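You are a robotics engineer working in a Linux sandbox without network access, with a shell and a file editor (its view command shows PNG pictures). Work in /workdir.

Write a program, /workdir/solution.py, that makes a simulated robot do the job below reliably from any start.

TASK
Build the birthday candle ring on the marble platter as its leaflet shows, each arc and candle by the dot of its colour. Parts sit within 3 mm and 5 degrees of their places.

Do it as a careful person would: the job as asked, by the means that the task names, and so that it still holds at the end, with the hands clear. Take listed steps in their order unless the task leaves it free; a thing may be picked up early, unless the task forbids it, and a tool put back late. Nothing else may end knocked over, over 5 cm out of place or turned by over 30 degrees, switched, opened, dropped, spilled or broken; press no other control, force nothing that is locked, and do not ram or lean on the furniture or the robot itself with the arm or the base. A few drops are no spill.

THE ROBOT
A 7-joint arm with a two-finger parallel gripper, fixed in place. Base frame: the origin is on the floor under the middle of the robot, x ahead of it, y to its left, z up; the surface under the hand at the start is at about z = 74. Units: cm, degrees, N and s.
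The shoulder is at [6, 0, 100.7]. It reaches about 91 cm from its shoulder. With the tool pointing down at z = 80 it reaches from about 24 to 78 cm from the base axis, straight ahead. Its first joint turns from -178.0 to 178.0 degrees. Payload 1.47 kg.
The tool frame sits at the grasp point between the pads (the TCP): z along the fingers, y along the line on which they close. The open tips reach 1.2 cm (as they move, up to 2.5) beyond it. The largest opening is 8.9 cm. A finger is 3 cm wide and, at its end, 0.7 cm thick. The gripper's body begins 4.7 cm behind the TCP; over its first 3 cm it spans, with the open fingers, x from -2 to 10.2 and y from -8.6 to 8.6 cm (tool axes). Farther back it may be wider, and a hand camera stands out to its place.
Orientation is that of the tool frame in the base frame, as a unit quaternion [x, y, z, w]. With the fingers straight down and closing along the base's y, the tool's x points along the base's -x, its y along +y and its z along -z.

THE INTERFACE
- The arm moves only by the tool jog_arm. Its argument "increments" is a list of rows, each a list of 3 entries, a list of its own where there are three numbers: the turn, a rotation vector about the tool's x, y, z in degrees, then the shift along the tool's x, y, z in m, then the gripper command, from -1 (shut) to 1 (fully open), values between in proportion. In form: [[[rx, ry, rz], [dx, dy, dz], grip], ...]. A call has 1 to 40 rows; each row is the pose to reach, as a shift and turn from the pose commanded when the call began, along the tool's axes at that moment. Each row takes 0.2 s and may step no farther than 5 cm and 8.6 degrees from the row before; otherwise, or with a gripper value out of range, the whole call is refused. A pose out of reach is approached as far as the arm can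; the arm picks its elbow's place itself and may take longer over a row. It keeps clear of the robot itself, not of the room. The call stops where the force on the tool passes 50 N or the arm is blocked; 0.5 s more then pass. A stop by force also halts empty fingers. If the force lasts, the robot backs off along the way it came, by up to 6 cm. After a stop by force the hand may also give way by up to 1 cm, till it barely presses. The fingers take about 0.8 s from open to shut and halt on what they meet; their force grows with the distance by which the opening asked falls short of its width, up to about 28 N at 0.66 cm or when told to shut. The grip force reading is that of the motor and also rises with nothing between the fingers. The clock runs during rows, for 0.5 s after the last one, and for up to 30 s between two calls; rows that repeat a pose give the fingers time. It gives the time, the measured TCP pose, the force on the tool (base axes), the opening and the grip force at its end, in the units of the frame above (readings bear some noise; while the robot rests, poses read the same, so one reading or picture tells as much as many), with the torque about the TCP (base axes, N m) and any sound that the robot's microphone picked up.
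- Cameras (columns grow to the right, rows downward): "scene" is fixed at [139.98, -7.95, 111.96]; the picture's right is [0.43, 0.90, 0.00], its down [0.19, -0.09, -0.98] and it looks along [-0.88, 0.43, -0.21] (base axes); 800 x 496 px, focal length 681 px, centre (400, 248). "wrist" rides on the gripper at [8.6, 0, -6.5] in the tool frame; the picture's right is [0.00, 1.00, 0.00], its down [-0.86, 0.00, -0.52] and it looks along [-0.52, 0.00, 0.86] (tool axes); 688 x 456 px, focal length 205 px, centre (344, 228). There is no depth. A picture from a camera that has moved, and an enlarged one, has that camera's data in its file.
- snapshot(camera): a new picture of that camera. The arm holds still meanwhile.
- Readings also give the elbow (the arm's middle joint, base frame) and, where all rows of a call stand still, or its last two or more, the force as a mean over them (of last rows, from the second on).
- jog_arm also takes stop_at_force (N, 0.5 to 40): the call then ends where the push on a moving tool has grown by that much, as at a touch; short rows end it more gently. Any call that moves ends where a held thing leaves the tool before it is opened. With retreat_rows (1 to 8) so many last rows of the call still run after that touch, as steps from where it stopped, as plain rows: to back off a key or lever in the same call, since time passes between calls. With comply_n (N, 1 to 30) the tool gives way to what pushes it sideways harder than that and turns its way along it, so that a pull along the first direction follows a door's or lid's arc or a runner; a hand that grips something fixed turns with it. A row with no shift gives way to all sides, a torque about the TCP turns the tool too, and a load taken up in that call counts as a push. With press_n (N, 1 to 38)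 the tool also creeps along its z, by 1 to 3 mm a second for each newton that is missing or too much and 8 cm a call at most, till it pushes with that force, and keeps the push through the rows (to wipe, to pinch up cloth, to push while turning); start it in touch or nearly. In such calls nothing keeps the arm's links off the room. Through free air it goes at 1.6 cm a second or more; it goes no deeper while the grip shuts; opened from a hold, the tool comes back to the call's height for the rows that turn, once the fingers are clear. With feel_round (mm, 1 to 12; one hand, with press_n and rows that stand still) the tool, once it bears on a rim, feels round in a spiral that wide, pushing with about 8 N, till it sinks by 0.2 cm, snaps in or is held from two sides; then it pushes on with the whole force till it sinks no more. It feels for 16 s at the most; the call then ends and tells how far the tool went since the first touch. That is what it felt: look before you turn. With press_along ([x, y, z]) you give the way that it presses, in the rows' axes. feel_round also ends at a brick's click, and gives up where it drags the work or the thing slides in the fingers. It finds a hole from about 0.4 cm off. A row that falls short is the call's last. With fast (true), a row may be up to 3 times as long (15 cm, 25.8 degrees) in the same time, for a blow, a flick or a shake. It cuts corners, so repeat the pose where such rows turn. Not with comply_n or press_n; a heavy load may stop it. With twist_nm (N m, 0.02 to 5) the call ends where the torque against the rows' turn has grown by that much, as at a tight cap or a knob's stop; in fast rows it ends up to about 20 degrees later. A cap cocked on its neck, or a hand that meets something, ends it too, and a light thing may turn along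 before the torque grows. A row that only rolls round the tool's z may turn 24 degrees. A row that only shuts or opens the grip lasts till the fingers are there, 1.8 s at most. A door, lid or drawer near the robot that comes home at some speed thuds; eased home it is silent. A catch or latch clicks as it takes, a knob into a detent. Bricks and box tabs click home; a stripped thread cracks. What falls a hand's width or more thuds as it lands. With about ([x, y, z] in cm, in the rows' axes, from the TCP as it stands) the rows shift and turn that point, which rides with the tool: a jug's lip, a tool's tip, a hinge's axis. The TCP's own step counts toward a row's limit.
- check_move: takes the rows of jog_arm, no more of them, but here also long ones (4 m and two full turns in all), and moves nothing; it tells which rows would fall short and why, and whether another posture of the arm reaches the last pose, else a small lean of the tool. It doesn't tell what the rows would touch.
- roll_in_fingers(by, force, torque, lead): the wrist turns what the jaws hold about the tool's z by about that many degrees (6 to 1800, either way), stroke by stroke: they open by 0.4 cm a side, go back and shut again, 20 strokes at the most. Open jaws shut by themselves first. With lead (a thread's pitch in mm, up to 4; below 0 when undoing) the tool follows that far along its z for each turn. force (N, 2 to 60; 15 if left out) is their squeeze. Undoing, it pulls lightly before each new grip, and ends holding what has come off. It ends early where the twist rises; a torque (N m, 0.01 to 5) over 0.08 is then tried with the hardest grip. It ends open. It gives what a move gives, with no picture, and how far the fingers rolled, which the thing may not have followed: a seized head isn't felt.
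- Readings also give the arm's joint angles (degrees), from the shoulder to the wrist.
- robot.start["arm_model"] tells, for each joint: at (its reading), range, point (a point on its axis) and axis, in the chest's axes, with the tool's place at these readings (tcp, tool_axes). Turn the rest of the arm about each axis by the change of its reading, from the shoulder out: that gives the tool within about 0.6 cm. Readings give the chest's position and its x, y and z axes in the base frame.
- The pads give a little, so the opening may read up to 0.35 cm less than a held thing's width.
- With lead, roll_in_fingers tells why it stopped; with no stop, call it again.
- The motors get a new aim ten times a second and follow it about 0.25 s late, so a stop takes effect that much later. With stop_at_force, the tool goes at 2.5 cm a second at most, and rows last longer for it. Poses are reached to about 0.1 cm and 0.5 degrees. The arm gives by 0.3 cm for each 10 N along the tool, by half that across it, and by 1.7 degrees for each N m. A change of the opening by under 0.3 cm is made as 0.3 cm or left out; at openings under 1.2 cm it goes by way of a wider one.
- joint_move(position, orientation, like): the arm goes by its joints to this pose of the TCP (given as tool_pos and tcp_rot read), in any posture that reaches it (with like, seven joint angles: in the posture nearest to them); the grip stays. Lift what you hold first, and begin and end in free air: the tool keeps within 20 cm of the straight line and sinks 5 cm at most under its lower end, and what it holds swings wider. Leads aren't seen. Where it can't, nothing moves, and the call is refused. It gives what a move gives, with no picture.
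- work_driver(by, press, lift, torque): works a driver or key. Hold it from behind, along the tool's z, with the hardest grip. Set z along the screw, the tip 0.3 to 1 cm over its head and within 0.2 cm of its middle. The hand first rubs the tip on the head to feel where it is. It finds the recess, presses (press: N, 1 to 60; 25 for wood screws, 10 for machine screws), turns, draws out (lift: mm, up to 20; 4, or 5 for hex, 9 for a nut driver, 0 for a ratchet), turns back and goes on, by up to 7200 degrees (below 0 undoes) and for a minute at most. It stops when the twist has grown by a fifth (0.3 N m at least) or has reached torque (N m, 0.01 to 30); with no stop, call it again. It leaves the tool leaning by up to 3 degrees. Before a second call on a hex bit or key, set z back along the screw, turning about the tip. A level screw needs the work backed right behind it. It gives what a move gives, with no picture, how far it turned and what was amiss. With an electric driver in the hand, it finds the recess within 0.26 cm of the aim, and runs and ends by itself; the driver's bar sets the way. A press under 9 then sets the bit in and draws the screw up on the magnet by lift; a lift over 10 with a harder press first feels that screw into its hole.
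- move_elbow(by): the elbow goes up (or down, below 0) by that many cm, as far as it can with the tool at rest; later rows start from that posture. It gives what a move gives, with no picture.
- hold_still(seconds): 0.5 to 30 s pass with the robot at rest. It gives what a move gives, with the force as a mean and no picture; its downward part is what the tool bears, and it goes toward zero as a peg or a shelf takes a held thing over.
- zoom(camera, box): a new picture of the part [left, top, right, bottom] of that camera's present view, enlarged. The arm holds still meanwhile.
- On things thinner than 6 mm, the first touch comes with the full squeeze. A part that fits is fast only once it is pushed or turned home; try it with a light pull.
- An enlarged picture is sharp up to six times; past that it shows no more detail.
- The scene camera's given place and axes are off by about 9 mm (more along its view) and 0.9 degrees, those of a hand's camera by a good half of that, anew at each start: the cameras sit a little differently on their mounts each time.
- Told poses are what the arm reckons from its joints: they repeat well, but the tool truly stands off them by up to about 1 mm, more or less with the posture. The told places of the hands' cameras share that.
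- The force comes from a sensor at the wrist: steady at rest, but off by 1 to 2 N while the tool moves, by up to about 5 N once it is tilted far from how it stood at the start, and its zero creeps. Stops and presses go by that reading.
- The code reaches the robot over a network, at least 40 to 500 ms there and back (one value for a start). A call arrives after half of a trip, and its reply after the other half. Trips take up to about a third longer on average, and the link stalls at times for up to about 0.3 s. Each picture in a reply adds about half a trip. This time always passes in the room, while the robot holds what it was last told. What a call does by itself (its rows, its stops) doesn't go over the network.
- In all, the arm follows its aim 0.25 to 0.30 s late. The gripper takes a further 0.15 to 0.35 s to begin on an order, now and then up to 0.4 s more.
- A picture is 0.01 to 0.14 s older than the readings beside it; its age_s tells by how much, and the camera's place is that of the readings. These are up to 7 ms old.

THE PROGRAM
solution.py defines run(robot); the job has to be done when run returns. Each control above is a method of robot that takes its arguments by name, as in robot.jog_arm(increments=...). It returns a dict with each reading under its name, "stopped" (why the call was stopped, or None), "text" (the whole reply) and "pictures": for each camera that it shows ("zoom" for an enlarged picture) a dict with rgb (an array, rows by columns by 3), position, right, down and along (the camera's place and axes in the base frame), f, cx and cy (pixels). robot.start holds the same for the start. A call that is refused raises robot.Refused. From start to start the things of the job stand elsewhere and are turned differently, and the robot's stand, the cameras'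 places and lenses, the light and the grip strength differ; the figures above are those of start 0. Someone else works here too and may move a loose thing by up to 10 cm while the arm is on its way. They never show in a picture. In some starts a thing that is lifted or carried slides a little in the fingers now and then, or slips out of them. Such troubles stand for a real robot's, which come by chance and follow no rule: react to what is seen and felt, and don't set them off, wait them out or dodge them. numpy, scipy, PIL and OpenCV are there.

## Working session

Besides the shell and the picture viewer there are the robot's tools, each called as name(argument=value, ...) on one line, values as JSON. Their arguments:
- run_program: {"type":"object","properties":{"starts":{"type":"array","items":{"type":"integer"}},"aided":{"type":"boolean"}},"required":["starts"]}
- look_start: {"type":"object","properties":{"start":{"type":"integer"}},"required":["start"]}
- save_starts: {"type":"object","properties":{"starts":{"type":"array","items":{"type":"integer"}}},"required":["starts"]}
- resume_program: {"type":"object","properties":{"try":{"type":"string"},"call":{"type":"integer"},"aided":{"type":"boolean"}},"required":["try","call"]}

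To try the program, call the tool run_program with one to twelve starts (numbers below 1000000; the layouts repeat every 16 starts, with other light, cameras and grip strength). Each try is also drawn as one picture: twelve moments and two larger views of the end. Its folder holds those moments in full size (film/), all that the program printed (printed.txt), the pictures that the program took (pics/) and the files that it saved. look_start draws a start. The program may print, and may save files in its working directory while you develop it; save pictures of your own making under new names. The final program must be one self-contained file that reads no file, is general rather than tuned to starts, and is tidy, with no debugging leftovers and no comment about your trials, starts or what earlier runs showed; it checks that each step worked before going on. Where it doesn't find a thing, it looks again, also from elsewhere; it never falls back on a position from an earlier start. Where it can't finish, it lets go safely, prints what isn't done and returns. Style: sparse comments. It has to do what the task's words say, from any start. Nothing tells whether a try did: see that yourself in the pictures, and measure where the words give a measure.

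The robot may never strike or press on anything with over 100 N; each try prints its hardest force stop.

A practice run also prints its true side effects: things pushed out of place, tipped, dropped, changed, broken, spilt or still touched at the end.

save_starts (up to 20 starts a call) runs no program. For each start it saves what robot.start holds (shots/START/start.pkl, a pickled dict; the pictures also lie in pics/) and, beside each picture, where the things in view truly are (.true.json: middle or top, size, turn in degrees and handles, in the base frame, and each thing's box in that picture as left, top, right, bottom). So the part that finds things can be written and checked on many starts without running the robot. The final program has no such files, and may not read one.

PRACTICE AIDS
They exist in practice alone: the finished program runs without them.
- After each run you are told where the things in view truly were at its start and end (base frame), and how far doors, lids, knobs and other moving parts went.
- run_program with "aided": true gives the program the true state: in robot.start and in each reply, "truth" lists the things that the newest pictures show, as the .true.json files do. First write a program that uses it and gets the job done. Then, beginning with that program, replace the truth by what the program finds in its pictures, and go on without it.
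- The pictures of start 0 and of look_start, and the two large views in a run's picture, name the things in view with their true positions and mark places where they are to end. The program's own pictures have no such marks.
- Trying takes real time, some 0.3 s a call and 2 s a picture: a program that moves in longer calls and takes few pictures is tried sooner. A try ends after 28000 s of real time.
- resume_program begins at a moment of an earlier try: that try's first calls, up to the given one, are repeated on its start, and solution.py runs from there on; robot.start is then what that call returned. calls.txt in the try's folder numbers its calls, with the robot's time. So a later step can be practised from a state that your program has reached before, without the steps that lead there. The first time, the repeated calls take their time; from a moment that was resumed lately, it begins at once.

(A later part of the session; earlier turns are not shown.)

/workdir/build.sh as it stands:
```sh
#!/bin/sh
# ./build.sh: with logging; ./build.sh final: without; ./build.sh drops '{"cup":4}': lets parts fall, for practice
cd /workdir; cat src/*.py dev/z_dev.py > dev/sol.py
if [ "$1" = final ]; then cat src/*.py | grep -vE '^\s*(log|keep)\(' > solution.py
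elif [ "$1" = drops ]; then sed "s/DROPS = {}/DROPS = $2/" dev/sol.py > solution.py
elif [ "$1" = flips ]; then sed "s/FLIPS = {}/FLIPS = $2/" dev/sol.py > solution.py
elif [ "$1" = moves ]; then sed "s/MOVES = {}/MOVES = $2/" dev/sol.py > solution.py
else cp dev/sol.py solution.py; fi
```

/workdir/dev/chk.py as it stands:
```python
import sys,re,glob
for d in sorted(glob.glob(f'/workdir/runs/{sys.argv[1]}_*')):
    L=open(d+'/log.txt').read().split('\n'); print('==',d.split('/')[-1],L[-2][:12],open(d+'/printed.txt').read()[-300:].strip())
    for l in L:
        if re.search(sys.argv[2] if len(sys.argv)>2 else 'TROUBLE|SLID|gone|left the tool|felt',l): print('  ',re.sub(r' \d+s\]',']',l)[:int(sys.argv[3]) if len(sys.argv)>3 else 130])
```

```bash
cd /workdir && python3 dev/chk.py 028 'TROUBLE|SLID|gone|left the tool|felt|TEST|STOP' 150 | grep -v "STOP.*touch\|push on" | head -90
```

```text
== 028_start28 [850 128s] m 
   [87] STOP stopped in row 12: the force on the tool changed by as much as was asked; the commanded pose now lies on the row's line, as far along as the
   [107] TEST MOVE arc red [28.17,45.57,74.01]r[0.0,0.0,134.4] [28.86,47.44,74.01]r[0.0,0.0,134.6]
   [111] TROUBLE [('arc', 'red')] the platter is not where it was seen
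   [210] STOP stopped in row 16: the force on the tool changed by as much as was asked; the commanded pose now lies on the row's line, as far along as th
   [211] STOP stopped in row 4: the force on the tool changed by as much as was asked; the commanded pose now lies on the row's line, as far along as the
   [212] STOP stopped in row 2: it sank and bears again, or is held from two sides; the commanded pose is now the measured one [0.0,0.0,-0.1]
   [212] felt [-0.01,-0.04,-0.06] [-0.76,-1.52,6.14] [0.0, 0.0, -0.1] [0.08, 0.04, -0.62]
   [231] TEST MOVE arc green [28.23,45.53,74.01]r[-0.0,0.0,135.0] [28.41,40.54,74.01]r[-0.0,0.0,140.3]
   [236] TROUBLE [('arc', 'green')] the platter is not where it was seen
   [310] STOP stopped in row 18: the force on the tool changed by as much as was asked; the commanded pose now lies on the row's line, as far along as th
   [329] TEST MOVE stem [28.16,45.54,74.01]r[0.0,0.0,134.4] [25.53,44.1,74.01]r[0.0,0.0,139.4]
   [333] TROUBLE [('stem', None)] the platter is not where it was seen
   [337] STOP stopped in row 16: the force on the tool changed by as much as was asked; the commanded pose now lies on the row's line, as far along as th
   [449] TEST MOVE cup [28.17,45.56,74.01]r[0.0,0.0,134.4] [23.46,52.02,74.01]r[0.0,0.0,121.1]
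   [453] TROUBLE [('cup', 'yellow')] the platter is not where it was seen
   [554] STOP stopped in row 13: the force on the tool changed by as much as was asked; the commanded pose now lies on the row's line, as far along as th
   [611] STOP stopped in row 7: the force on the tool changed by as much as was asked; the commanded pose now lies on the row's line, as far along as the
   [659] TEST MOVE candle red [28.2,45.61,74.01]r[-0.0,0.0,134.4] [29.13,45.26,74.01]r[-0.0,0.0,133.0]
   [666] hold 1.15 0 0.94 1.17 [0.1,0.01,-0.09]r[-0.0,-0.5,0.1] SLID
   [687] TEST MOVE candle blue [28.24,45.61,74.01]r[-0.0,0.0,134.1] [31.42,43.18,74.01]r[-0.0,0.0,136.7]
   [691] TROUBLE [('candle', 'blue')] the platter is not where it was seen
   [762] hold 1.15 0 0.99 1.20 [0.1,-0.0,-0.08]r[-0.1,-0.6,-0.0] SLID
   [790] hold 1.15 0 1.01 1.21 [0.07,0.01,-0.1]r[0.1,-0.3,0.0] SLID
== 028_start62 [987 161s] m 
   [106] TEST MOVE arc red [28.08,49.5,73.94]r[-0.0,0.0,125.1] [26.19,50.15,73.94]r[-0.0,0.0,126.3]
   [110] TROUBLE [('arc', 'red')] the platter is not where it was seen
   [180] STOP stopped in row 16: the force on the tool changed by as much as was asked; the commanded pose now lies on the row's line, as far along as th
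   [181] STOP stopped in row 4: the force on the tool changed by as much as was asked; the commanded pose now lies on the row's line, as far along as the
   [182] STOP stopped in row 2: it sank and bears again, or is held from two sides; the commanded pose is now the measured one [0.8,-0.8,1.1]
   [182] felt [-0.11,-0.18,-0.05] [-0.09,-2.22,6.24] [0.8, -0.8, 1.1] [-0.14, -0.06, -0.63]
   [208] hold 4.38 0 0.54 1.25 [-0.16,0.0,0.12]r[-0.1,-3.4,2.2] SLID
   [229] TEST MOVE arc green [28.14,49.47,73.94]r[-0.0,-0.0,124.8] [24.01,52.29,73.94]r[-0.0,-0.0,116.0]
   [234] TROUBLE [('arc', 'green')] the platter is not where it was seen
   [305] STOP stopped in row 18: the force on the tool changed by as much as was asked; the commanded pose now lies on the row's line, as far along as th
   [324] TEST MOVE stem [28.1,49.42,73.94]r[-0.0,0.0,125.4] [27.21,52.28,73.94]r[-0.0,0.0,128.4]
   [329] TROUBLE [('stem', None)] the platter is not where it was seen
   [446] TEST MOVE cup [28.1,49.44,73.94]r[-0.0,0.0,125.0] [21.84,44.45,73.94]r[-0.0,0.0,125.2]
   [450] TROUBLE [('cup', 'yellow')] the platter is not where it was seen
   [584] STOP stopped in row 6: the held thing left the tool; the commanded pose is now the measured one [-1.1,-1.0,0.4]
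   [584] TROUBLE [('cup', 'yellow')] stopped in row 6: the held thing left the tool; the commanded pose is now the measured one
   [666] hold 1.50 0 0.92 1.14 [-0.12,0.01,0.12]r[-0.0,0.1,-0.2] SLID
   [722] hold 1.50 0 0.30 0.98 [0.0,-0.0,0.15]r[-0.0,0.6,0.0] SLID
   [777] hold 1.15 0 0.79 1.11 [0.01,0.01,-0.11]r[-0.1,-1.0,0.0] SLID
   [798] TEST MOVE candle red [28.11,49.53,73.94]r[-0.0,0.0,125.4] [27.58,50.38,73.94]r[-0.0,0.0,125.5]
   [805] hold 1.15 0 0.88 1.17 [0.13,-0.0,-0.1]r[-0.2,-1.5,-0.1] SLID
   [826] TEST MOVE candle blue [28.12,49.54,73.94]r[-0.0,0.0,125.2] [24.78,47.34,73.94]r[-0.0,0.0,131.2]
   [830] TROUBLE [('candle', 'blue')] the platter is not where it was seen
   [899] hold 1.15 0 1.04 1.19 [0.1,-0.01,-0.06]r[0.0,-0.7,-0.0] SLID
   [927] hold 1.15 0 1.01 1.20 [0.02,-0.0,-0.06]r[-0.2,-0.4,-0.1] SLID
== 028_start79 [1007 204s]  
   [106] TEST MOVE arc red [37.48,47.46,73.99]r[0.0,0.0,134.8] [35.52,47.04,73.99]r[0.0,0.0,134.6]
   [110] TROUBLE [('arc', 'red')] the platter is not where it was seen
   [114] STOP stopped in row 16: the force on the tool changed by as much as was asked; the commanded pose now lies on the row's line, as far along as th
   [210] STOP stopped in row 18: the force on the tool changed by as much as was asked; the commanded pose now lies on the row's line, as far along as th
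   [229] TEST MOVE arc green [37.53,47.51,73.99]r[-0.0,0.0,134.8] [32.66,46.36,73.99]r[-0.0,0.0,129.2]
   [231] STOP stopped in row 21: the held thing left the tool; the commanded pose is now the measured one [0.4,0.5,0.0]
   [231] TROUBLE [('arc', 'green')] stopped in row 21: the held thing left the tool; the commanded pose is now the measured one
   [319] TEST MOVE stem [37.5,47.54,73.99]r[-0.0,0.0,134.8] [37.6,50.54,73.99]r[-0.0,0.0,138.4]
   [324] TROUBLE [('stem', None)] the platter is not where it was seen
   [418] STOP stopped in row 9: the held thing left the tool; the commanded pose is now the measured one [-0.4,0.7,0.2]
   [418] TROUBLE [('hat', None)] stopped in row 9: the held thing left the tool; the commanded pose is now the measured one
   [520] TEST MOVE cup [37.53,47.51,73.99]r[-0.0,0.0,134.4] [36.11,39.63,73.99]r[-0.0,0.0,143.1]
   [522] STOP stopped in row 9: the held thing left the tool; the commanded pose is now the measured one [-0.4,0.9,0.1]
   [522] TROUBLE [('cup', 'yellow')] stopped in row 9: the held thing left the tool; the commanded pose is now the measured one
   [602] TROUBLE [('cup', 'yellow')] the part could only be laid down elsewhere
   [769] STOP stopped in row 13: the force on the tool changed by as much as was asked; the commanded pose now lies on the row's line, as far along as th
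   [795] hold 1.16 0 0.73 1.16 [-0.03,-0.0,-0.02]r[0.2,-0.8,0.4] SLID
   [816] TEST MOVE candle red [37.41,47.31,73.99]r[-0.0,0.0,134.2] [36.79,46.52,73.99]r[-0.0,0.0,133.9]
   [823] hold 1.16 0 0.76 1.10 [-0.06,0.0,-0.06]r[0.0,-0.6,0.1] SLID
   [844] TEST MOVE candle blue [37.29,47.29,73.99]r[-0.0,0.0,133.8] [37.38,51.29,73.99]r[-0.0,0.0,139.6]
   [848] TROUBLE [('candle', 'blue')] the platter is not where it was seen
   [919] hold 1.16 0 0.98 1.17 [0.1,-0.01,-0.07]r[-0.1,-0.6,-0.2] SLID
   [947] hold 1.16 0 0.94 1.12 [0.09,-0.0,-0.06]r[0.2,-0.4,-0.0] SLID
```

```bash
cd /workdir && ./build.sh final && cmp solution.py /tmp/final_a.py && md5sum solution.py && grep -c "open(\|pickle\|truth" solution.py
```

```text
6fdb6dfd0c3f40581a075b0b7c4f5905  solution.py
0
```

run_program(starts=[1000,1001,1002,1003,1004,1005,1006,1007,1008,1009,1010,1011])

```text
start 1000: the program ran to its end; ended at 674 s after 505 calls; force stops 0; side effects: none; picture: runs/029_start1000/film.png
truly, at the start (base frame, cm): round marble platter middle [31.5, 48.3, 75.7], turned 3.0 degrees; red wooden arc middle [10.8, 47.9, 75.0], turned 45.0 degrees; brass candle cup middle [38.7, 30.6, 75.4], turned -38.0 degrees; red candle middle [55.3, 38.3, 80.0], turned 0.0 degrees; yellow wooden arc middle [10.6, 32.2, 75.0], turned 42.0 degrees; brass candle cup middle [60.3, 37.8, 75.4], turned -96.0 degrees; yellow candle middle [55.3, 47.5, 80.0], turned 0.0 degrees; green wooden arc middle [8.5, 55.7, 75.0], turned 50.0 degrees; brass candle cup middle [59.8, 26.9, 75.4], turned 32.0 degrees; green candle middle [55.3, 33.7, 80.0], turned 0.0 degrees; blue wooden arc middle [9.7, 38.5, 75.0], turned 39.0 degrees; brass candle cup middle [58.4, 59.7, 75.4], turned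 -23.0 degrees; blue candle middle [55.3, 42.9, 80.0], turned 0.0 degrees; toadstool stem middle [54.6, 66.8, 76.9], turned 32.0 degrees; toadstool hat middle [27.0, 31.1, 75.2], turned -17.0 degrees
truly, at the end (base frame, cm): round marble platter middle [31.5, 48.3, 75.7], turned 3.0 degrees; red wooden arc middle [35.6, 53.5, 77.0], turned 3.0 degrees; brass candle cup middle [25.8, 53.6, 78.0], turned -11.0 degrees; red candle middle [36.8, 54.1, 82.5], turned 9.0 degrees; yellow wooden arc middle [26.4, 52.4, 77.0], turned 93.0 degrees; brass candle cup middle [37.4, 43.1, 78.0], turned 138.0 degrees; yellow candle middle [25.9, 53.6, 82.5], turned 17.0 degrees; green wooden arc middle [27.5, 43.2, 77.0], turned -177.0 degrees; brass candle cup middle [26.4, 42.7, 78.0], turned 3.0 degrees; green candle middle [26.4, 42.7, 82.5], turned 20.0 degrees; blue wooden arc middle [36.7, 44.3, 77.0], turned -87.0 degrees; brass candle cup middle [36.8, 54.1, 78.0], turned -18.0 degrees; blue candle middle [37.4, 43.1, 82.5], turned 15.0 degrees; toadstool stem middle [31.6, 48.3, 79.0], turned 15.0 degrees; toadstool hat middle [31.6, 48.4, 82.3], turned -1.0 degrees; candle rack middle [52.5, 43.0, 75.0], turned 0.0 degrees

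start 1001: the program ran to its end; ended at 651 s after 506 calls; force stops 0; side effects: none; picture: runs/029_start1001/film.png
truly, at the start (base frame, cm): round marble platter middle [28.4, 52.9, 75.7], turned 7.0 degrees; red wooden arc middle [5.7, 53.3, 75.0], turned 42.0 degrees; brass candle cup middle [38.1, 36.7, 75.4], turned 53.0 degrees; red candle middle [50.3, 43.3, 80.0], turned 0.0 degrees; yellow wooden arc middle [6.5, 36.4, 75.0], turned 44.0 degrees; brass candle cup middle [51.0, 65.6, 75.4], turned 63.0 degrees; yellow candle middle [50.3, 52.5, 80.0], turned 0.0 degrees; green wooden arc middle [7.1, 60.2, 75.0], turned 17.0 degrees; brass candle cup middle [30.1, 34.7, 75.4], turned -53.0 degrees; green candle middle [50.3, 38.7, 80.0], turned 0.0 degrees; blue wooden arc middle [5.9, 43.3, 75.0], turned 45.0 degrees; brass candle cup middle [45.0, 66.3, 75.4], turned -132.0 degrees; blue candle middle [50.3, 47.9, 80.0], turned 0.0 degrees; toadstool stem middle [56.2, 49.9, 76.9], turned -85.0 degrees; toadstool hat middle [19.0, 34.5, 75.2], turned -162.0 degrees
truly, at the end (base frame, cm): round marble platter middle [28.4, 52.9, 75.7], turned 7.0 degrees; red wooden arc middle [32.1, 58.3, 77.0], turned 7.0 degrees; brass candle cup middle [23.8, 46.8, 78.0], turned 75.0 degrees; red candle middle [33.2, 59.0, 82.5], turned 13.0 degrees; yellow wooden arc middle [23.1, 56.5, 77.0], turned 97.0 degrees; brass candle cup middle [33.2, 59.0, 78.0], turned 68.0 degrees; yellow candle middle [22.5, 57.7, 82.5], turned 19.0 degrees; green wooden arc middle [24.9, 47.5, 77.0], turned -173.0 degrees; brass candle cup middle [22.5, 57.7, 78.0], turned -27.0 degrees; green candle middle [23.8, 46.9, 82.5], turned 21.0 degrees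; blue wooden arc middle [33.9, 49.2, 77.0], turned -82.0 degrees; brass candle cup middle [34.6, 48.1, 78.0], turned -131.0 degrees; blue candle middle [34.7, 48.2, 82.5], turned 9.0 degrees; toadstool stem middle [28.5, 52.9, 79.0], turned 156.0 degrees; toadstool hat middle [28.5, 53.0, 82.3], turned -161.0 degrees; candle rack middle [47.5, 48.0, 75.0], turned 0.0 degrees

start 1002: the program ran to its end; ended at 783 s after 508 calls; force stops 0; side effects: none; picture: runs/029_start1002/film.png
truly, at the start (base frame, cm): round marble platter middle [32.5, 47.5, 75.7], turned 0.0 degrees; red wooden arc middle [11.2, 50.2, 75.0], turned 54.0 degrees; brass candle cup middle [43.9, 31.4, 75.4], turned -173.0 degrees; red candle middle [55.3, 38.3, 80.0], turned 0.0 degrees; yellow wooden arc middle [10.6, 33.0, 75.0], turned 44.0 degrees; brass candle cup middle [45.0, 24.9, 75.4], turned -121.0 degrees; yellow candle middle [55.3, 47.5, 80.0], turned 0.0 degrees; green wooden arc middle [7.9, 56.0, 75.0], turned 51.0 degrees; brass candle cup middle [24.7, 30.4, 75.4], turned 39.0 degrees; green candle middle [55.3, 33.7, 80.0], turned 0.0 degrees; blue wooden arc middle [11.9, 39.2, 75.0], turned 54.0 degrees; brass candle cup middle [59.1, 26.5, 75.4], turned -132.0 degrees; blue candle middle [55.3, 42.9, 80.0], turned 0.0 degrees; toadstool stem middle [60.8, 32.9, 76.9], turned 172.0 degrees; toadstool hat middle [33.4, 29.3, 75.2], turned 14.0 degrees; candle rack middle [52.5, 43.0, 75.0], turned 0.0 degrees
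truly, at the end (base frame, cm): round marble platter middle [32.5, 47.5, 75.7], turned 0.0 degrees; red wooden arc middle [36.8, 52.5, 77.0], turned 0.0 degrees; brass candle cup middle [27.2, 42.1, 78.0], turned -152.0 degrees; red candle middle [38.1, 53.1, 82.5], turned 12.0 degrees; yellow wooden arc middle [27.6, 51.8, 77.0], turned 90.0 degrees; brass candle cup middle [38.1, 53.0, 78.0], turned -90.0 degrees; yellow candle middle [27.1, 53.0, 82.5], turned 24.0 degrees; green wooden arc middle [28.3, 42.6, 77.0], turned -180.0 degrees; brass candle cup middle [27.1, 53.0, 78.0], turned 58.0 degrees; green candle middle [27.2, 42.1, 82.5], turned 13.0 degrees; blue wooden arc middle [37.5, 43.3, 77.0], turned -90.0 degrees; brass candle cup middle [38.1, 42.0, 78.0], turned 180.0 degrees; blue candle middle [38.1, 42.0, 82.5], turned 21.0 degrees; toadstool stem middle [32.6, 47.5, 79.0], turned 74.0 degrees; toadstool hat middle [32.6, 47.5, 82.3], turned 31.0 degrees; candle rack middle [52.5, 43.0, 75.0], turned 0.0 degrees

start 1003: the program ran to its end; ended at 892 s after 559 calls; force stops 0; side effects: none; picture: runs/029_start1003/film.png
truly, at the start (base frame, cm): round marble platter middle [40.9, -19.2, 75.7], turned -88.0 degrees; red wooden arc middle [42.9, 5.2, 75.0], turned -46.0 degrees; brass candle cup middle [25.1, -23.7, 75.4], turned -62.0 degrees; red candle middle [33.3, -40.3, 80.0], turned -90.0 degrees; yellow wooden arc middle [27.1, 7.9, 75.0], turned -51.0 degrees; brass candle cup middle [35.4, -45.5, 75.4], turned -84.0 degrees; yellow candle middle [42.5, -40.3, 80.0], turned -90.0 degrees; green wooden arc middle [52.9, 2.4, 75.0], turned -33.0 degrees; brass candle cup middle [59.3, -40.3, 75.4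], turned -23.0 degrees; green candle middle [28.7, -40.3, 80.0], turned -90.0 degrees; blue wooden arc middle [34.6, 5.3, 75.0], turned -53.0 degrees; brass candle cup middle [60.1, -14.5, 75.4], turned 82.0 degrees; blue candle middle [37.9, -40.3, 80.0], turned -90.0 degrees; toadstool stem middle [22.5, -33.9, 76.9], turned 164.0 degrees; toadstool hat middle [24.2, -11.4, 75.2], turned 23.0 degrees; candle ring leaflet middle [74.0, -11.6, 87.3], turned -91.0 degrees
truly, at the end (base frame, cm): round marble platter middle [40.9, -19.2, 75.7], turned -88.0 degrees; red wooden arc middle [46.0, -23.3, 77.0], turned -88.0 degrees; brass candle cup middle [35.4, -14.0, 78.0], turned -21.0 degrees; red candle middle [46.6, -24.6, 82.5], turned -71.0 degrees; yellow wooden arc middle [45.0, -14.2, 77.0], turned 2.0 degrees; brass candle cup middle [35.7, -24.9, 78.0], turned 157.0 degrees; yellow candle middle [46.3, -13.6, 82.5], turned -69.0 degrees; green wooden arc middle [35.9, -15.2, 77.0], turned 91.0 degrees; brass candle cup middle [46.6, -24.5, 78.0], turned -113.0 degrees; green candle middle [35.4, -14.0, 82.5], turned -56.0 degrees; blue wooden arc middle [36.8, -24.3, 77.0], turned -178.0 degrees; brass candle cup middle [46.3, -13.6, 78.0], turned 133.0 degrees; blue candle middle [35.7, -24.9, 82.5], turned -88.0 degrees; toadstool stem middle [41.0, -19.3, 79.0], turned 146.0 degrees; toadstool hat middle [41.0, -19.3, 82.3], turned 30.0 degrees; candle rack middle [38.0, -37.5, 75.0], turned -90.0 degrees

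start 1004: the program ran to its end; ended at 634 s after 510 calls; force stops 0; side effects: none; picture: runs/029_start1004/film.png
truly, at the start (base frame, cm): round marble platter middle [28.2, 45.5, 75.7], turned 0.0 degrees; red wooden arc middle [6.0, 47.9, 75.0], turned 42.0 degrees; brass candle cup middle [46.6, 70.1, 75.4], turned -134.0 degrees; red candle middle [50.3, 38.3, 80.0], turned 0.0 degrees; yellow wooden arc middle [6.2, 32.3, 75.0], turned 45.0 degrees; brass candle cup middle [55.5, 38.6, 75.4], turned -142.0 degrees; yellow candle middle [50.3, 47.5, 80.0], turned 0.0 degrees; green wooden arc middle [3.0, 55.9, 75.0], turned 39.0 degrees; brass candle cup middle [35.9, 61.9, 75.4], turned 160.0 degrees; green candle middle [50.3, 33.7, 80.0], turned 0.0 degrees; blue wooden arc middle [2.8, 39.1, 75.0], turned 30.0 degrees; brass candle cup middle [54.4, 50.5, 75.4], turned -113.0 degrees; blue candle middle [50.3, 42.9, 80.0], turned 0.0 degrees; toadstool stem middle [36.2, 29.0, 76.9], turned -57.0 degrees; toadstool hat middle [28.1, 30.1, 75.2], turned 102.0 degrees; candle ring leaflet middle [17.4, 75.2, 87.3], turned 0.0 degrees
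truly, at the end (base frame, cm): round marble platter middle [28.2, 45.5, 75.7], turned 0.0 degrees; red wooden arc middle [32.5, 50.5, 77.0], turned 0.0 degrees; brass candle cup middle [33.7, 51.0, 78.0], turned -81.0 degrees; red candle middle [33.7, 51.1, 82.5], turned 10.0 degrees; yellow wooden arc middle [23.3, 49.8, 77.0], turned 89.0 degrees; brass candle cup middle [22.7, 40.2, 78.0], turned 117.0 degrees; yellow candle middle [22.9, 51.1, 82.5], turned 22.0 degrees; green wooden arc middle [23.9, 40.7, 77.0], turned 179.0 degrees; brass candle cup middle [22.8, 51.1, 78.0], turned -158.0 degrees; green candle middle [22.8, 40.3, 82.5], turned 31.0 degrees; blue wooden arc middle [33.1, 41.3, 77.0], turned -90.0 degrees; brass candle cup middle [33.7, 40.1, 78.0], turned 117.0 degrees; blue candle middle [33.7, 40.1, 82.5], turned 19.0 degrees; toadstool stem middle [28.2, 45.6, 79.0], turned -46.0 degrees; toadstool hat middle [28.3, 45.6, 82.3], turned 115.0 degrees; candle rack middle [47.5, 43.0, 75.0], turned 0.0 degrees

start 1005: the program ran to its end; ended at 814 s after 659 calls; force stops 0; side effects: none; picture: runs/029_start1005/film.png
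truly, at the start (base frame, cm): round marble platter middle [44.2, -23.7, 75.7], turned -86.0 degrees; red wooden arc middle [43.3, -2.6, 75.0], turned -51.0 degrees; brass candle cup middle [26.6, -50.6, 75.4], turned 84.0 degrees; red candle middle [39.3, -46.5, 80.0], turned -87.0 degrees; yellow wooden arc middle [27.3, -1.2, 75.0], turned -45.0 degrees; brass candle cup middle [21.7, -34.4, 75.4], turned -169.0 degrees; yellow candle middle [48.5, -46.1, 80.0], turned -87.0 degrees; green wooden arc middle [54.7, 2.5, 75.0], turned -20.0 degrees; brass candle cup middle [28.6, -32.1, 75.4], turned -111.0 degrees; green candle middle [34.7, -46.8, 80.0], turned -87.0 degrees; blue wooden arc middle [34.2, -2.9, 75.0], turned -55.0 degrees; brass candle cup middle [28.8, -24.6, 75.4], turned 167.0 degrees; blue candle middle [43.9, -46.3, 80.0], turned -87.0 degrees; toadstool stem middle [59.6, -41.1, 75.6], turned -70.0 degrees; toadstool hat middle [24.7, -17.0, 75.2], turned 128.0 degrees; candle rack middle [43.9, -43.5, 75.0], turned -87.0 degrees
truly, at the end (base frame, cm): round marble platter middle [44.2, -23.7, 75.7], turned -86.0 degrees; red wooden arc middle [49.4, -27.7, 77.0], turned -86.0 degrees; brass candle cup middle [39.2, -29.5, 78.0], turned 51.0 degrees; red candle middle [50.1, -28.9, 82.5], turned -76.0 degrees; yellow wooden arc middle [48.2, -18.6, 77.0], turned 3.0 degrees; brass candle cup middle [50.0, -28.9, 78.0], turned -142.0 degrees; yellow candle middle [49.4, -18.0, 82.5], turned -87.0 degrees; green wooden arc middle [39.1, -19.8, 77.0], turned 93.0 degrees; brass candle cup middle [38.5, -18.7, 78.0], turned -85.0 degrees; green candle middle [38.6, -18.7, 82.5], turned -72.0 degrees; blue wooden arc middle [40.3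, -28.9, 77.0], turned -176.0 degrees; brass candle cup middle [49.4, -18.0, 78.0], turned 177.0 degrees; blue candle middle [39.2, -29.5, 82.5], turned -83.0 degrees; toadstool stem middle [44.2, -23.7, 79.0], turned 117.0 degrees; toadstool hat middle [44.2, -23.8, 82.3], turned 144.0 degrees; candle rack middle [43.9, -43.5, 75.0], turned -87.0 degrees

start 1006: the program ran to its end; ended at 673 s after 557 calls; force stops 0; side effects: none; picture: runs/029_start1006/film.png
truly, at the start (base frame, cm): round marble platter middle [28.2, 49.5, 75.7], turned -10.0 degrees; red wooden arc middle [5.9, 47.8, 75.0], turned 33.0 degrees; brass candle cup middle [16.3, 28.4, 75.4], turned -17.0 degrees; red candle middle [50.3, 38.3, 80.0], turned 0.0 degrees; yellow wooden arc middle [4.8, 32.2, 75.0], turned 41.0 degrees; brass candle cup middle [51.1, 59.0, 75.4], turned 17.0 degrees; yellow candle middle [50.3, 47.5, 80.0], turned 0.0 degrees; green wooden arc middle [3.2, 56.2, 75.0], turned 25.0 degrees; brass candle cup middle [45.1, 25.8, 75.4], turned 80.0 degrees; green candle middle [50.3, 33.7, 80.0], turned 0.0 degrees; blue wooden arc middle [4.9, 38.3, 75.0], turned 41.0 degrees; brass candle cup middle [24.6, 33.1, 75.4], turned 169.0 degrees; blue candle middle [50.3, 42.9, 80.0], turned 0.0 degrees; toadstool stem middle [56.4, 35.6, 76.9], turned -82.0 degrees; toadstool hat middle [33.3, 29.1, 75.2], turned 153.0 degrees; candle rack middle [47.5, 43.0, 75.0], turned 0.0 degrees
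truly, at the end (base frame, cm): round marble platter middle [28.2, 49.5, 75.7], turned -10.0 degrees; red wooden arc middle [33.2, 53.6, 77.0], turned -10.0 degrees; brass candle cup middle [23.8, 55.9, 78.0], turned -12.0 degrees; red candle middle [34.5, 54.0, 82.5], turned 17.0 degrees; yellow wooden arc middle [24.0, 54.6, 77.0], turned 80.0 degrees; brass candle cup middle [34.5, 54.0, 78.0], turned 1.0 degrees; yellow candle middle [23.8, 55.9, 82.5], turned 23.0 degrees; green wooden arc middle [23.2, 45.5, 77.0], turned 170.0 degrees; brass candle cup middle [32.7, 43.3, 78.0], turned 69.0 degrees; green candle middle [22.0, 45.2, 82.5], turned 13.0 degrees; blue wooden arc middle [32.3, 44.5, 77.0], turned -100.0 degrees; brass candle cup middle [21.9, 45.2, 78.0], turned -177.0 degrees; blue candle middle [32.7, 43.3, 82.5], turned 17.0 degrees; toadstool stem middle [28.2, 49.5, 79.0], turned 172.0 degrees; toadstool hat middle [28.2, 49.6, 82.3], turned 176.0 degrees; candle rack middle [47.5, 43.0, 75.0], turned 0.0 degrees

start 1007: the program ran to its end; ended at 962 s after 645 calls; force stops 0; side effects: none; picture: runs/029_start1007/film.png
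truly, at the start (base frame, cm): round marble platter middle [37.5, 47.5, 75.7], turned 0.0 degrees; red wooden arc middle [13.8, 48.5, 75.0], turned 60.0 degrees; brass candle cup middle [65.5, 28.6, 75.4], turned 25.0 degrees; red candle middle [60.3, 38.3, 80.0], turned 0.0 degrees; yellow wooden arc middle [14.9, 32.1, 75.0], turned 44.0 degrees; brass candle cup middle [49.8, 56.7, 75.3], turned 42.0 degrees; yellow candle middle [60.3, 47.5, 80.0], turned 0.0 degrees; green wooden arc middle [15.9, 56.7, 75.0], turned 54.0 degrees; brass candle cup middle [40.8, 28.9, 75.4], turned -109.0 degrees; green candle middle [60.3, 33.7, 80.0], turned 0.0 degrees; blue wooden arc middle [13.8, 37.8, 75.0], turned 45.0 degrees; brass candle cup middle [59.1, 62.9, 75.4], turned -32.0 degrees; blue candle middle [60.3, 42.9, 80.0], turned 0.0 degrees; toadstool stem middle [66.4, 43.7, 76.9], turned -1.0 degrees; toadstool hat middle [29.1, 32.4, 75.2], turned 4.0 degrees; candle rack middle [57.5, 43.0, 75.0], turned 0.0 degrees
truly, at the end (base frame, cm): round marble platter middle [37.5, 47.5, 75.7], turned 0.0 degrees; red wooden arc middle [41.8, 52.5, 77.0], turned 0.0 degrees; brass candle cup middle [32.2, 42.2, 78.0], turned -11.0 degrees; red candle middle [43.1, 53.1, 82.5], turned 12.0 degrees; yellow wooden arc middle [32.6, 51.8, 77.0], turned 90.0 degrees; brass candle cup middle [43.0, 53.0, 78.0], turned 11.0 degrees; yellow candle middle [32.2, 53.0, 82.5], turned 14.0 degrees; green wooden arc middle [33.3, 42.7, 77.0], turned 180.0 degrees; brass candle cup middle [32.2, 53.1, 78.0], turned -80.0 degrees; green candle middle [32.2, 42.2, 82.5], turned -1.0 degrees; blue wooden arc middle [42.5, 43.3, 77.0], turned -90.0 degrees; brass candle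 cup middle [43.1, 42.1, 78.0], turned -41.0 degrees; blue candle middle [43.1, 42.1, 82.5], turned 6.0 degrees; toadstool stem middle [37.6, 47.5, 79.0], turned -117.0 degrees; toadstool hat middle [37.6, 47.6, 82.3], turned 7.0 degrees; candle rack middle [57.5, 43.0, 75.0], turned 0.0 degrees

start 1008: the program ran to its end; ended at 902 s after 638 calls; force stops 0; side effects: none; picture: runs/029_start1008/film.png
truly, at the start (base frame, cm): round marble platter middle [32.5, 47.5, 75.7], turned 0.0 degrees; red wooden arc middle [9.1, 49.3, 75.0], turned 44.0 degrees; brass candle cup middle [48.5, 27.7, 75.4], turned 75.0 degrees; red candle middle [55.3, 38.3, 80.0], turned 0.0 degrees; yellow wooden arc middle [11.4, 31.9, 75.0], turned 48.0 degrees; brass candle cup middle [54.8, 27.6, 75.4], turned -18.0 degrees; yellow candle middle [55.3, 47.5, 80.0], turned 0.0 degrees; green wooden arc middle [7.2, 55.9, 75.0], turned 57.0 degrees; brass candle cup middle [61.1, 30.4, 75.4], turned -69.0 degrees; green candle middle [55.3, 33.7, 80.0], turned 0.0 degrees; blue wooden arc middle [11.1, 38.0, 75.0], turned 45.0 degrees; brass candle cup middle [47.4, 62.8, 75.4], turned -169.0 degrees; blue candle middle [55.3, 42.9, 80.0], turned 0.0 degrees; toadstool stem middle [54.2, 62.3, 76.9], turned -81.0 degrees; toadstool hat middle [41.1, 30.3, 75.2], turned 115.0 degrees
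truly, at the end (base frame, cm): round marble platter middle [32.5, 47.5, 75.7], turned 0.0 degrees; red wooden arc middle [36.8, 52.4, 77.0], turned 0.0 degrees; brass candle cup middle [27.0, 53.0, 78.0], turned 173.0 degrees; red candle middle [38.1, 53.1, 82.5], turned 20.0 degrees; yellow wooden arc middle [27.6, 51.8, 77.0], turned 90.0 degrees; brass candle cup middle [27.0, 42.1, 78.0], turned -32.0 degrees; yellow candle middle [27.0, 53.1, 82.5], turned 28.0 degrees; green wooden arc middle [28.2, 42.6, 77.0], turned 180.0 degrees; brass candle cup middle [38.0, 42.1, 78.0], turned -128.0 degrees; green candle middle [27.0, 42.2, 82.5], turned 6.0 degrees; blue wooden arc middle [37.4, 43.2, 77.0], turned -91.0 degrees; brass candle cup middle [38.1, 53.0, 78.0], turned -169.0 degrees; blue candle middle [37.9, 42.1, 82.5], turned 18.0 degrees; toadstool stem middle [32.5, 47.5, 79.0], turned -82.0 degrees; toadstool hat middle [32.5, 47.5, 82.3], turned 137.0 degrees; candle rack middle [52.5, 43.0, 75.0], turned 0.0 degrees

start 1009: the program ran to its end; ended at 728 s after 504 calls; force stops 0; side effects: none; picture: runs/029_start1009/film.png
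truly, at the start (base frame, cm): round marble platter middle [22.5, 52.5, 75.7], turned 0.0 degrees; red wooden arc middle [0.8, 52.9, 75.0], turned 45.0 degrees; brass candle cup middle [16.5, 35.1, 75.4], turned 10.0 degrees; red candle middle [44.0, 42.1, 80.0], turned -3.0 degrees; yellow wooden arc middle [0.3, 37.1, 75.0], turned 44.0 degrees; brass candle cup middle [34.5, 30.6, 75.4], turned 174.0 degrees; yellow candle middle [44.5, 51.3, 80.0], turned -3.0 degrees; green wooden arc middle [-1.9, 61.4, 75.0], turned 41.0 degrees; brass candle cup middle [37.2, 64.0, 75.4], turned 49.0 degrees; green candle middle [43.7, 37.5, 80.0], turned -3.0 degrees; blue wooden arc middle [-1.6, 43.6, 75.0], turned 49.0 degrees; brass candle cup middle [48.7, 34.8, 75.4], turned 177.0 degrees; blue candle middle [44.3, 46.7, 80.0], turned -3.0 degrees; toadstool stem middle [24.1, 67.7, 76.9], turned 9.0 degrees; toadstool hat middle [23.7, 34.2, 75.2], turned 22.0 degrees; candle rack middle [41.5, 46.9, 75.0], turned -3.0 degrees
truly, at the end (base frame, cm): round marble platter middle [22.5, 52.5, 75.7], turned 0.0 degrees; red wooden arc middle [26.7, 57.3, 77.0], turned 0.0 degrees; brass candle cup middle [17.0, 57.9, 78.0], turned 17.0 degrees; red candle middle [28.0, 58.0, 82.5], turned 6.0 degrees; yellow wooden arc middle [17.5, 56.7, 77.0], turned 90.0 degrees; brass candle cup middle [17.0, 46.9, 78.0], turned -159.0 degrees; yellow candle middle [17.0, 58.0, 82.5], turned 30.0 degrees; green wooden arc middle [18.2, 47.5, 77.0], turned -180.0 degrees; brass candle cup middle [27.9, 57.9, 78.0], turned 60.0 degrees; green candle middle [17.0, 47.0, 82.5], turned 24.0 degrees; blue wooden arc middle [27.4, 48.2, 77.0], turned -90.0 degrees; brass candle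 cup middle [27.9, 47.0, 78.0], turned 137.0 degrees; blue candle middle [27.9, 47.0, 82.5], turned 14.0 degrees; toadstool stem middle [22.5, 52.5, 79.0], turned 33.0 degrees; toadstool hat middle [22.6, 52.4, 82.3], turned 41.0 degrees; candle rack middle [41.5, 46.9, 75.0], turned -3.0 degrees

start 1010: the program ran to its end; ended at 654 s after 507 calls; force stops 0; side effects: none; picture: runs/029_start1010/film.png
truly, at the start (base frame, cm): round marble platter middle [29.6, 50.2, 75.7], turned 2.0 degrees; red wooden arc middle [4.1, 48.1, 75.0], turned 53.0 degrees; brass candle cup middle [48.9, 27.8, 75.4], turned 78.0 degrees; red candle middle [50.3, 38.3, 80.0], turned 0.0 degrees; yellow wooden arc middle [6.2, 32.3, 75.0], turned 45.0 degrees; brass candle cup middle [36.3, 35.3, 75.4], turned -39.0 degrees; yellow candle middle [50.3, 47.5, 80.0], turned 0.0 degrees; green wooden arc middle [5.9, 55.7, 75.0], turned 45.0 degrees; brass candle cup middle [44.5, 57.3, 75.4], turned -47.0 degrees; green candle middle [50.3, 33.7, 80.0], turned 0.0 degrees; blue wooden arc middle [6.5, 37.5, 75.0], turned 46.0 degrees; brass candle cup middle [37.9, 28.4, 75.4], turned -39.0 degrees; blue candle middle [50.3, 42.9, 80.0], turned 0.0 degrees; toadstool stem middle [52.6, 59.9, 76.9], turned 17.0 degrees; toadstool hat middle [23.2, 33.2, 75.2], turned -172.0 degrees; candle rack middle [47.5, 43.0, 75.0], turned 0.0 degrees
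truly, at the end (base frame, cm): round marble platter middle [29.6, 50.2, 75.7], turned 2.0 degrees; red wooden arc middle [33.7, 55.2, 77.0], turned 1.0 degrees; brass candle cup middle [35.2, 45.0, 78.0], turned 80.0 degrees; red candle middle [34.9, 55.9, 82.5], turned 9.0 degrees; yellow wooden arc middle [24.6, 54.3, 77.0], turned 92.0 degrees; brass candle cup middle [24.3, 44.6, 78.0], turned -15.0 degrees; yellow candle middle [24.1, 55.6, 82.5], turned 23.0 degrees; green wooden arc middle [25.5, 45.1, 77.0], turned -179.0 degrees; brass candle cup middle [34.9, 55.8, 78.0], turned -80.0 degrees; green candle middle [24.3, 44.7, 82.5], turned 18.0 degrees; blue wooden arc middle [34.6, 46.1, 77.0], turned -88.0 degrees; brass candle cup middle [24.1, 55.5, 78.0], turned -6.0 degrees; blue candle middle [35.2, 45.0, 82.5], turned 24.0 degrees; toadstool stem middle [29.6, 50.2, 79.0], turned 37.0 degrees; toadstool hat middle [29.6, 50.2, 82.3], turned -168.0 degrees; candle rack middle [47.5, 43.0, 75.0], turned 0.0 degrees

start 1011: the program ran to its end; ended at 660 s after 553 calls; force stops 0; side effects: none; picture: runs/029_start1011/film.png
truly, at the start (base frame, cm): round marble platter middle [17.4, 49.2, 75.7], turned -1.0 degrees; red wooden arc middle [-7.2, 47.9, 75.0], turned 57.0 degrees; brass candle cup middle [23.9, 32.7, 75.4], turned -5.0 degrees; red candle middle [40.3, 38.3, 80.0], turned 0.0 degrees; yellow wooden arc middle [-3.2, 31.8, 75.0], turned 42.0 degrees; brass candle cup middle [45.0, 44.1, 75.4], turned -127.0 degrees; yellow candle middle [40.3, 47.5, 80.0], turned 0.0 degrees; green wooden arc middle [-5.6, 56.4, 75.0], turned 43.0 degrees; brass candle cup middle [44.9, 26.6, 75.4], turned 59.0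 degrees; green candle middle [40.3, 33.7, 80.0], turned 0.0 degrees; blue wooden arc middle [-7.1, 39.0, 75.0], turned 43.0 degrees; brass candle cup middle [32.8, 60.2, 75.4], turned -31.0 degrees; blue candle middle [40.3, 42.9, 80.0], turned 0.0 degrees; toadstool stem middle [35.0, 26.4, 76.9], turned -118.0 degrees; toadstool hat middle [9.8, 32.3, 75.2], turned 66.0 degrees; candle rack middle [37.5, 43.0, 75.0], turned 0.0 degrees
truly, at the end (base frame, cm): round marble platter middle [17.4, 49.2, 75.7], turned -1.0 degrees; red wooden arc middle [21.7, 54.1, 77.0], turned -1.0 degrees; brass candle cup middle [12.1, 54.9, 78.0], turned 20.0 degrees; red candle middle [23.0, 54.7, 82.5], turned 27.0 degrees; yellow wooden arc middle [12.6, 53.7, 77.0], turned 89.0 degrees; brass candle cup middle [22.8, 43.8, 78.0], turned 127.0 degrees; yellow candle middle [12.1, 55.0, 82.5], turned 36.0 degrees; green wooden arc middle [13.1, 44.5, 77.0], turned 178.0 degrees; brass candle cup middle [11.9, 44.0, 78.0], turned 47.0 degrees; green candle middle [11.9, 44.1, 82.5], turned 23.0 degrees; blue wooden arc middle [22.3, 44.9, 77.0], turned -91.0 degrees; brass candle cup middle [23.0, 54.7, 78.0], turned -22.0 degrees; blue candle middle [22.8, 43.8, 82.5], turned 29.0 degrees; toadstool stem middle [17.4, 49.3, 79.0], turned -120.0 degrees; toadstool hat middle [17.4, 49.3, 82.3], turned 56.0 degrees; candle rack middle [37.5, 43.0, 75.0], turned 0.0 degrees
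```

run_program(starts=[1012,1013,1014,1015])

```text
start 1012: the program ran to its end; ended at 661 s after 507 calls; force stops 0; side effects: none; picture: runs/030_start1012/film.png
truly, at the start (base frame, cm): round marble platter middle [40.8, -31.8, 75.7], turned -86.0 degrees; red wooden arc middle [43.0, -6.0, 75.0], turned -74.0 degrees; brass candle cup middle [56.7, -50.9, 75.4], turned -60.0 degrees; red candle middle [33.3, -55.3, 80.0], turned -90.0 degrees; yellow wooden arc middle [27.6, -10.6, 75.0], turned -41.0 degrees; brass candle cup middle [23.6, -39.3, 75.4], turned -95.0 degrees; yellow candle middle [42.5, -55.3, 80.0], turned -90.0 degrees; green wooden arc middle [52.5, -7.5, 75.0], turned -34.0 degrees; brass candle cup middle [37.9, -49.7, 76.0], turned -90.0 degrees; green candle middle [28.7, -55.3, 80.0], turned -90.0 degrees; blue wooden arc middle [35.1, -11.2, 75.0], turned -45.0 degrees; brass candle cup middle [21.9, -46.3, 75.4], turned -39.0 degrees; blue candle middle [37.9, -55.3, 80.0], turned -90.0 degrees; toadstool stem middle [56.8, -43.4, 76.9], turned 76.0 degrees; toadstool hat middle [24.6, -24.5, 75.2], turned -86.0 degrees; candle rack middle [38.0, -52.5, 75.0], turned -90.0 degrees
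truly, at the end (base frame, cm): round marble platter middle [40.8, -31.8, 75.7], turned -86.0 degrees; red wooden arc middle [46.1, -35.7, 77.0], turned -86.0 degrees; brass candle cup middle [46.7, -36.9, 78.0], turned -105.0 degrees; red candle middle [46.8, -36.9, 82.5], turned -92.0 degrees; yellow wooden arc middle [44.7, -26.6, 77.0], turned 4.0 degrees; brass candle cup middle [45.9, -26.0, 78.0], turned -61.0 degrees; yellow candle middle [45.9, -26.0, 82.5], turned -85.0 degrees; green wooden arc middle [35.6, -27.9, 77.0], turned 94.0 degrees; brass candle cup middle [35.9, -37.7, 78.0], turned -56.0 degrees; green candle middle [35.0, -26.9, 82.5], turned -98.0 degrees; blue wooden arc middle [37.0, -37.0, 77.0], turned -175.0 degrees; brass candle cup middle [35.0, -26.8, 78.0], turned 0.0 degrees; blue candle middle [35.9, -37.7, 82.5], turned -102.0 degrees; toadstool stem middle [40.9, -31.8, 79.0], turned 74.0 degrees; toadstool hat middle [40.8, -31.8, 82.3], turned -70.0 degrees; candle rack middle [38.0, -52.5, 75.0], turned -90.0 degrees

start 1013: the program ran to its end; ended at 746 s after 526 calls; force stops 0; side effects: none; picture: runs/030_start1013/film.png
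truly, at the start (base frame, cm): round marble platter middle [27.5, 54.1, 75.7], turned -9.0 degrees; red wooden arc middle [5.9, 52.9, 75.0], turned 45.0 degrees; brass candle cup middle [42.1, 31.7, 75.4], turned -156.0 degrees; red candle middle [50.3, 43.3, 80.0], turned 0.0 degrees; yellow wooden arc middle [5.9, 37.1, 75.0], turned 46.0 degrees; brass candle cup middle [52.8, 32.7, 75.3], turned -175.0 degrees; yellow candle middle [50.3, 52.5, 80.0], turned 0.0 degrees; green wooden arc middle [5.9, 62.6, 75.0], turned 40.0 degrees; brass candle cup middle [44.7, 47.9, 76.0], turned 0.0 degrees; green candle middle [50.3, 38.7, 80.0], turned 0.0 degrees; blue wooden arc middle [3.6, 44.5, 75.0], turned 37.0 degrees; brass candle cup middle [54.5, 47.3, 75.4], turned -109.0 degrees; blue candle middle [50.3, 47.9, 80.0], turned 0.0 degrees; toadstool stem middle [48.6, 67.3, 76.9], turned -121.0 degrees; toadstool hat middle [32.4, 36.5, 75.2], turned 51.0 degrees; candle rack middle [47.5, 48.0, 75.0], turned 0.0 degrees
truly, at the end (base frame, cm): round marble platter middle [27.5, 54.1, 75.7], turned -9.0 degrees; red wooden arc middle [32.4, 58.3, 77.0], turned -9.0 degrees; brass candle cup middle [23.0, 60.4, 78.0], turned -151.0 degrees; red candle middle [33.7, 58.7, 82.5], turned 8.0 degrees; yellow wooden arc middle [23.3, 59.1, 77.0], turned 81.0 degrees; brass candle cup middle [32.0, 47.9, 78.0], turned 139.0 degrees; yellow candle middle [22.9, 60.4, 82.5], turned 8.0 degrees; green wooden arc middle [22.5, 49.9, 77.0], turned 171.0 degrees; brass candle cup middle [21.3, 49.7, 78.0], turned 71.0 degrees; green candle middle [21.3, 49.7, 82.5], turned 21.0 degrees; blue wooden arc middle [31.6, 49.1, 77.0], turned -99.0 degrees; brass candle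 cup middle [33.7, 58.7, 78.0], turned 132.0 degrees; blue candle middle [32.0, 48.0, 82.5], turned 22.0 degrees; toadstool stem middle [27.4, 54.1, 79.0], turned -113.0 degrees; toadstool hat middle [27.5, 54.1, 82.3], turned 60.0 degrees; candle rack middle [47.5, 48.0, 75.0], turned 0.0 degrees

start 1014: the program ran to its end; ended at 711 s after 513 calls; force stops 0; side effects: none; picture: runs/030_start1014/film.png
truly, at the start (base frame, cm): round marble platter middle [39.5, -32.7, 75.7], turned -90.0 degrees; red wooden arc middle [45.6, -10.1, 75.0], turned -43.0 degrees; brass candle cup middle [41.7, -60.5, 75.4], turned 46.0 degrees; red candle middle [34.4, -54.5, 80.0], turned -85.0 degrees; yellow wooden arc middle [27.5, -9.4, 75.0], turned -52.0 degrees; brass candle cup middle [34.3, -60.5, 75.4], turned 38.0 degrees; yellow candle middle [43.6, -53.8, 80.0], turned -85.0 degrees; green wooden arc middle [52.1, -12.2, 75.0], turned -48.0 degrees; brass candle cup middle [22.9, -55.6, 75.4], turned -116.0 degrees; green candle middle [29.9, -54.9, 80.0], turned -85.0 degrees; blue wooden arc middle [35.8, -9.4, 75.0], turned -31.0 degrees; brass candle cup middle [56.6, -39.6, 75.4], turned -129.0 degrees; blue candle middle [39.0, -54.2, 80.0], turned -85.0 degrees; toadstool stem middle [55.6, -46.2, 76.9], turned 52.0 degrees; toadstool hat middle [22.9, -37.4, 75.2], turned -69.0 degrees; candle rack middle [38.9, -51.4, 75.0], turned -85.0 degrees
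truly, at the end (base frame, cm): round marble platter middle [39.5, -32.7, 75.7], turned -90.0 degrees; red wooden arc middle [44.4, -37.0, 77.0], turned -90.0 degrees; brass candle cup middle [45.0, -38.2, 78.0], turned -11.0 degrees; red candle middle [45.1, -38.3, 82.5], turned -81.0 degrees; yellow wooden arc middle [43.7, -27.8, 77.0], turned 0.0 degrees; brass candle cup middle [34.1, -38.3, 78.0], turned 30.0 degrees; yellow candle middle [45.0, -27.4, 82.5], turned -88.0 degrees; green wooden arc middle [34.6, -28.5, 77.0], turned 90.0 degrees; brass candle cup middle [34.1, -27.4, 78.0], turned -128.0 degrees; green candle middle [34.1, -27.4, 82.5], turned -85.0 degrees; blue wooden arc middle [35.3, -37.7, 77.0], turned -179.0 degrees; brass candle cup middle [45.0, -27.4, 78.0], turned -129.0 degrees; blue candle middle [34.1, -38.4, 82.5], turned -73.0 degrees; toadstool stem middle [39.5, -32.7, 79.0], turned 52.0 degrees; toadstool hat middle [39.5, -32.7, 82.3], turned -43.0 degrees; candle rack middle [38.9, -51.4, 75.0], turned -85.0 degrees

start 1015: the program ran to its end; ended at 630 s after 505 calls; force stops 0; side effects: none; picture: runs/030_start1015/film.png
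truly, at the start (base frame, cm): round marble platter middle [40.1, -33.6, 75.7], turned -86.0 degrees; red wooden arc middle [44.5, -10.6, 75.0], turned -59.0 degrees; brass candle cup middle [23.3, -46.4, 75.4], turned 58.0 degrees; red candle middle [33.3, -55.3, 80.0], turned -90.0 degrees; yellow wooden arc middle [28.0, -9.3, 75.0], turned -52.0 degrees; brass candle cup middle [59.4, -50.5, 75.4], turned 176.0 degrees; yellow candle middle [42.5, -55.3, 80.0], turned -90.0 degrees; green wooden arc middle [50.9, -9.7, 75.0], turned -32.0 degrees; brass candle cup middle [24.0, -40.3, 75.4], turned 135.0 degrees; green candle middle [28.7, -55.3, 80.0], turned -90.0 degrees; blue wooden arc middle [34.1, -11.0, 75.0], turned -53.0 degrees; brass candle cup middle [55.9, -38.4, 75.4], turned -136.0 degrees; blue candle middle [37.9, -55.3, 80.0], turned -90.0 degrees; toadstool stem middle [54.2, -60.5, 76.9], turned 62.0 degrees; toadstool hat middle [23.2, -32.0, 75.2], turned 167.0 degrees; candle ring leaflet middle [73.9, -31.8, 87.3], turned -93.0 degrees
truly, at the end (base frame, cm): round marble platter middle [40.1, -33.6, 75.7], turned -86.0 degrees; red wooden arc middle [45.3, -37.6, 77.0], turned -86.0 degrees; brass candle cup middle [35.1, -39.5, 78.0], turned 47.0 degrees; red candle middle [46.0, -38.8, 82.5], turned -95.0 degrees; yellow wooden arc middle [44.1, -28.5, 77.0], turned 4.0 degrees; brass candle cup middle [46.0, -38.8, 78.0], turned -176.0 degrees; yellow candle middle [45.3, -27.9, 82.5], turned -73.0 degrees; green wooden arc middle [35.0, -29.8, 77.0], turned 94.0 degrees; brass candle cup middle [34.4, -28.7, 78.0], turned 159.0 degrees; green candle middle [34.4, -28.7, 82.5], turned -70.0 degrees; blue wooden arc middle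 [36.2, -38.8, 77.0], turned -176.0 degrees; brass candle cup middle [45.3, -27.9, 78.0], turned -131.0 degrees; blue candle middle [35.1, -39.5, 82.5], turned -91.0 degrees; toadstool stem middle [40.1, -33.6, 79.0], turned 52.0 degrees; toadstool hat middle [40.2, -33.7, 82.3], turned -180.0 degrees; candle rack middle [38.0, -52.5, 75.0], turned -90.0 degrees
```

```bash
cd /workdir && ls runs/029_start1005 runs/029_start1005/film | head -40; head -c 1500 runs/029_start1005/calls.txt; echo; wc -c runs/029_*/printed.txt; ls runs/029_start1005/pics | head; ls runs/029_start1005/pics | wc -l
```

```text
runs/029_start1005:
calls.txt
film
film.png
pics
printed.txt
solution.py

runs/029_start1005/film:
00_0s.png
01_25s.png
02_60s.png
03_100s.png
04_142s.png
05_180s.png
06_263s.png
07_331s.png
08_467s.png
09_577s.png
10_755s.png
11_814s.png
1 1.2 s jog_arm
2 2.0 s jog_arm
3 5.7 s joint_move
4 6.8 s hold_still
5 8.0 s jog_arm
6 9.4 s joint_move
7 10.6 s hold_still
8 10.7 s snapshot
9 10.8 s check_move
10 10.9 s check_move
11 13.1 s jog_arm
12 14.2 s hold_still
13 14.2 s zoom
14 14.3 s check_move
15 14.4 s check_move
16 18.4 s jog_arm
17 19.5 s hold_still
18 19.6 s zoom
19 19.7 s check_move
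20 19.7 s check_move
21 24.8 s jog_arm
22 27.0 s jog_arm
23 28.0 s hold_still
24 28.1 s zoom
25 30.9 s joint_move
26 31.9 s hold_still
27 32.0 s snapshot
28 33.5 s joint_move
29 34.5 s hold_still
30 34.6 s snapshot
31 36.1 s joint_move
32 37.1 s hold_still
33 37.2 s snapshot
34 39.0 s joint_move
35 40.0 s hold_still
36 40.1 s snapshot
37 41.8 s joint_move
38 42.9 s hold_still
39 42.9 s snapshot
40 44.6 s joint_move
41 45.8 s hold_still
42 45.8 s snapshot
43 47.6 s joint_move
44 48.7 s hold_still
45 48.7 s snapshot
46 50.1 s joint_move
47 51.1 s hold_still
48 51.2 s snapshot
49 52.5 s joint_move
50 53.6 s hold_still
51 53.6 s snapshot
52 56.1 s joint_move
53 57.2 s hold_still
54 57.2 s snapshot
55 59.8 s joint_move
56 60.8 s hold_still
57 60.9 s snapshot
58 62.2 s joint_move
59 63.3 s hold_still
60 63.3 s snapshot
61 64.5 s joint_move
62 65.5 s hold_still
63 65.6 s snapshot
64 66.5 s jog_arm
65 69.0 s joint_move
66 70.0 s hold_still
67 87.4 s zoom
68 88.9 s check_move
69 89.0 s check_move
70 89.0 s check_move
71 94.2 s jog_arm
72 95.2 s hold_still
73 95.3 s zoom
74 95.4 s snapshot
75 96.3 s jog_arm
76 98.5 s jog_arm
77 100.3 s j
0 runs/029_start1000/printed.txt
0 runs/029_start1001/printed.txt
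0 runs/029_start1002/printed.txt
0 runs/029_start1003/printed.txt
0 runs/029_start1004/printed.txt
0 runs/029_start1005/printed.txt
0 runs/029_start1006/printed.txt
0 runs/029_start1007/printed.txt
0 runs/029_start1008/printed.txt
0 runs/029_start1009/printed.txt
0 runs/029_start1010/printed.txt
0 runs/029_start1011/printed.txt
0 total
000_scene.json
000_scene.png
000_wrist.json
000_wrist.png
009_wrist.json
009_wrist.png
015_zoom.json
015_zoom.png
021_zoom.json
021_zoom.png
350
```

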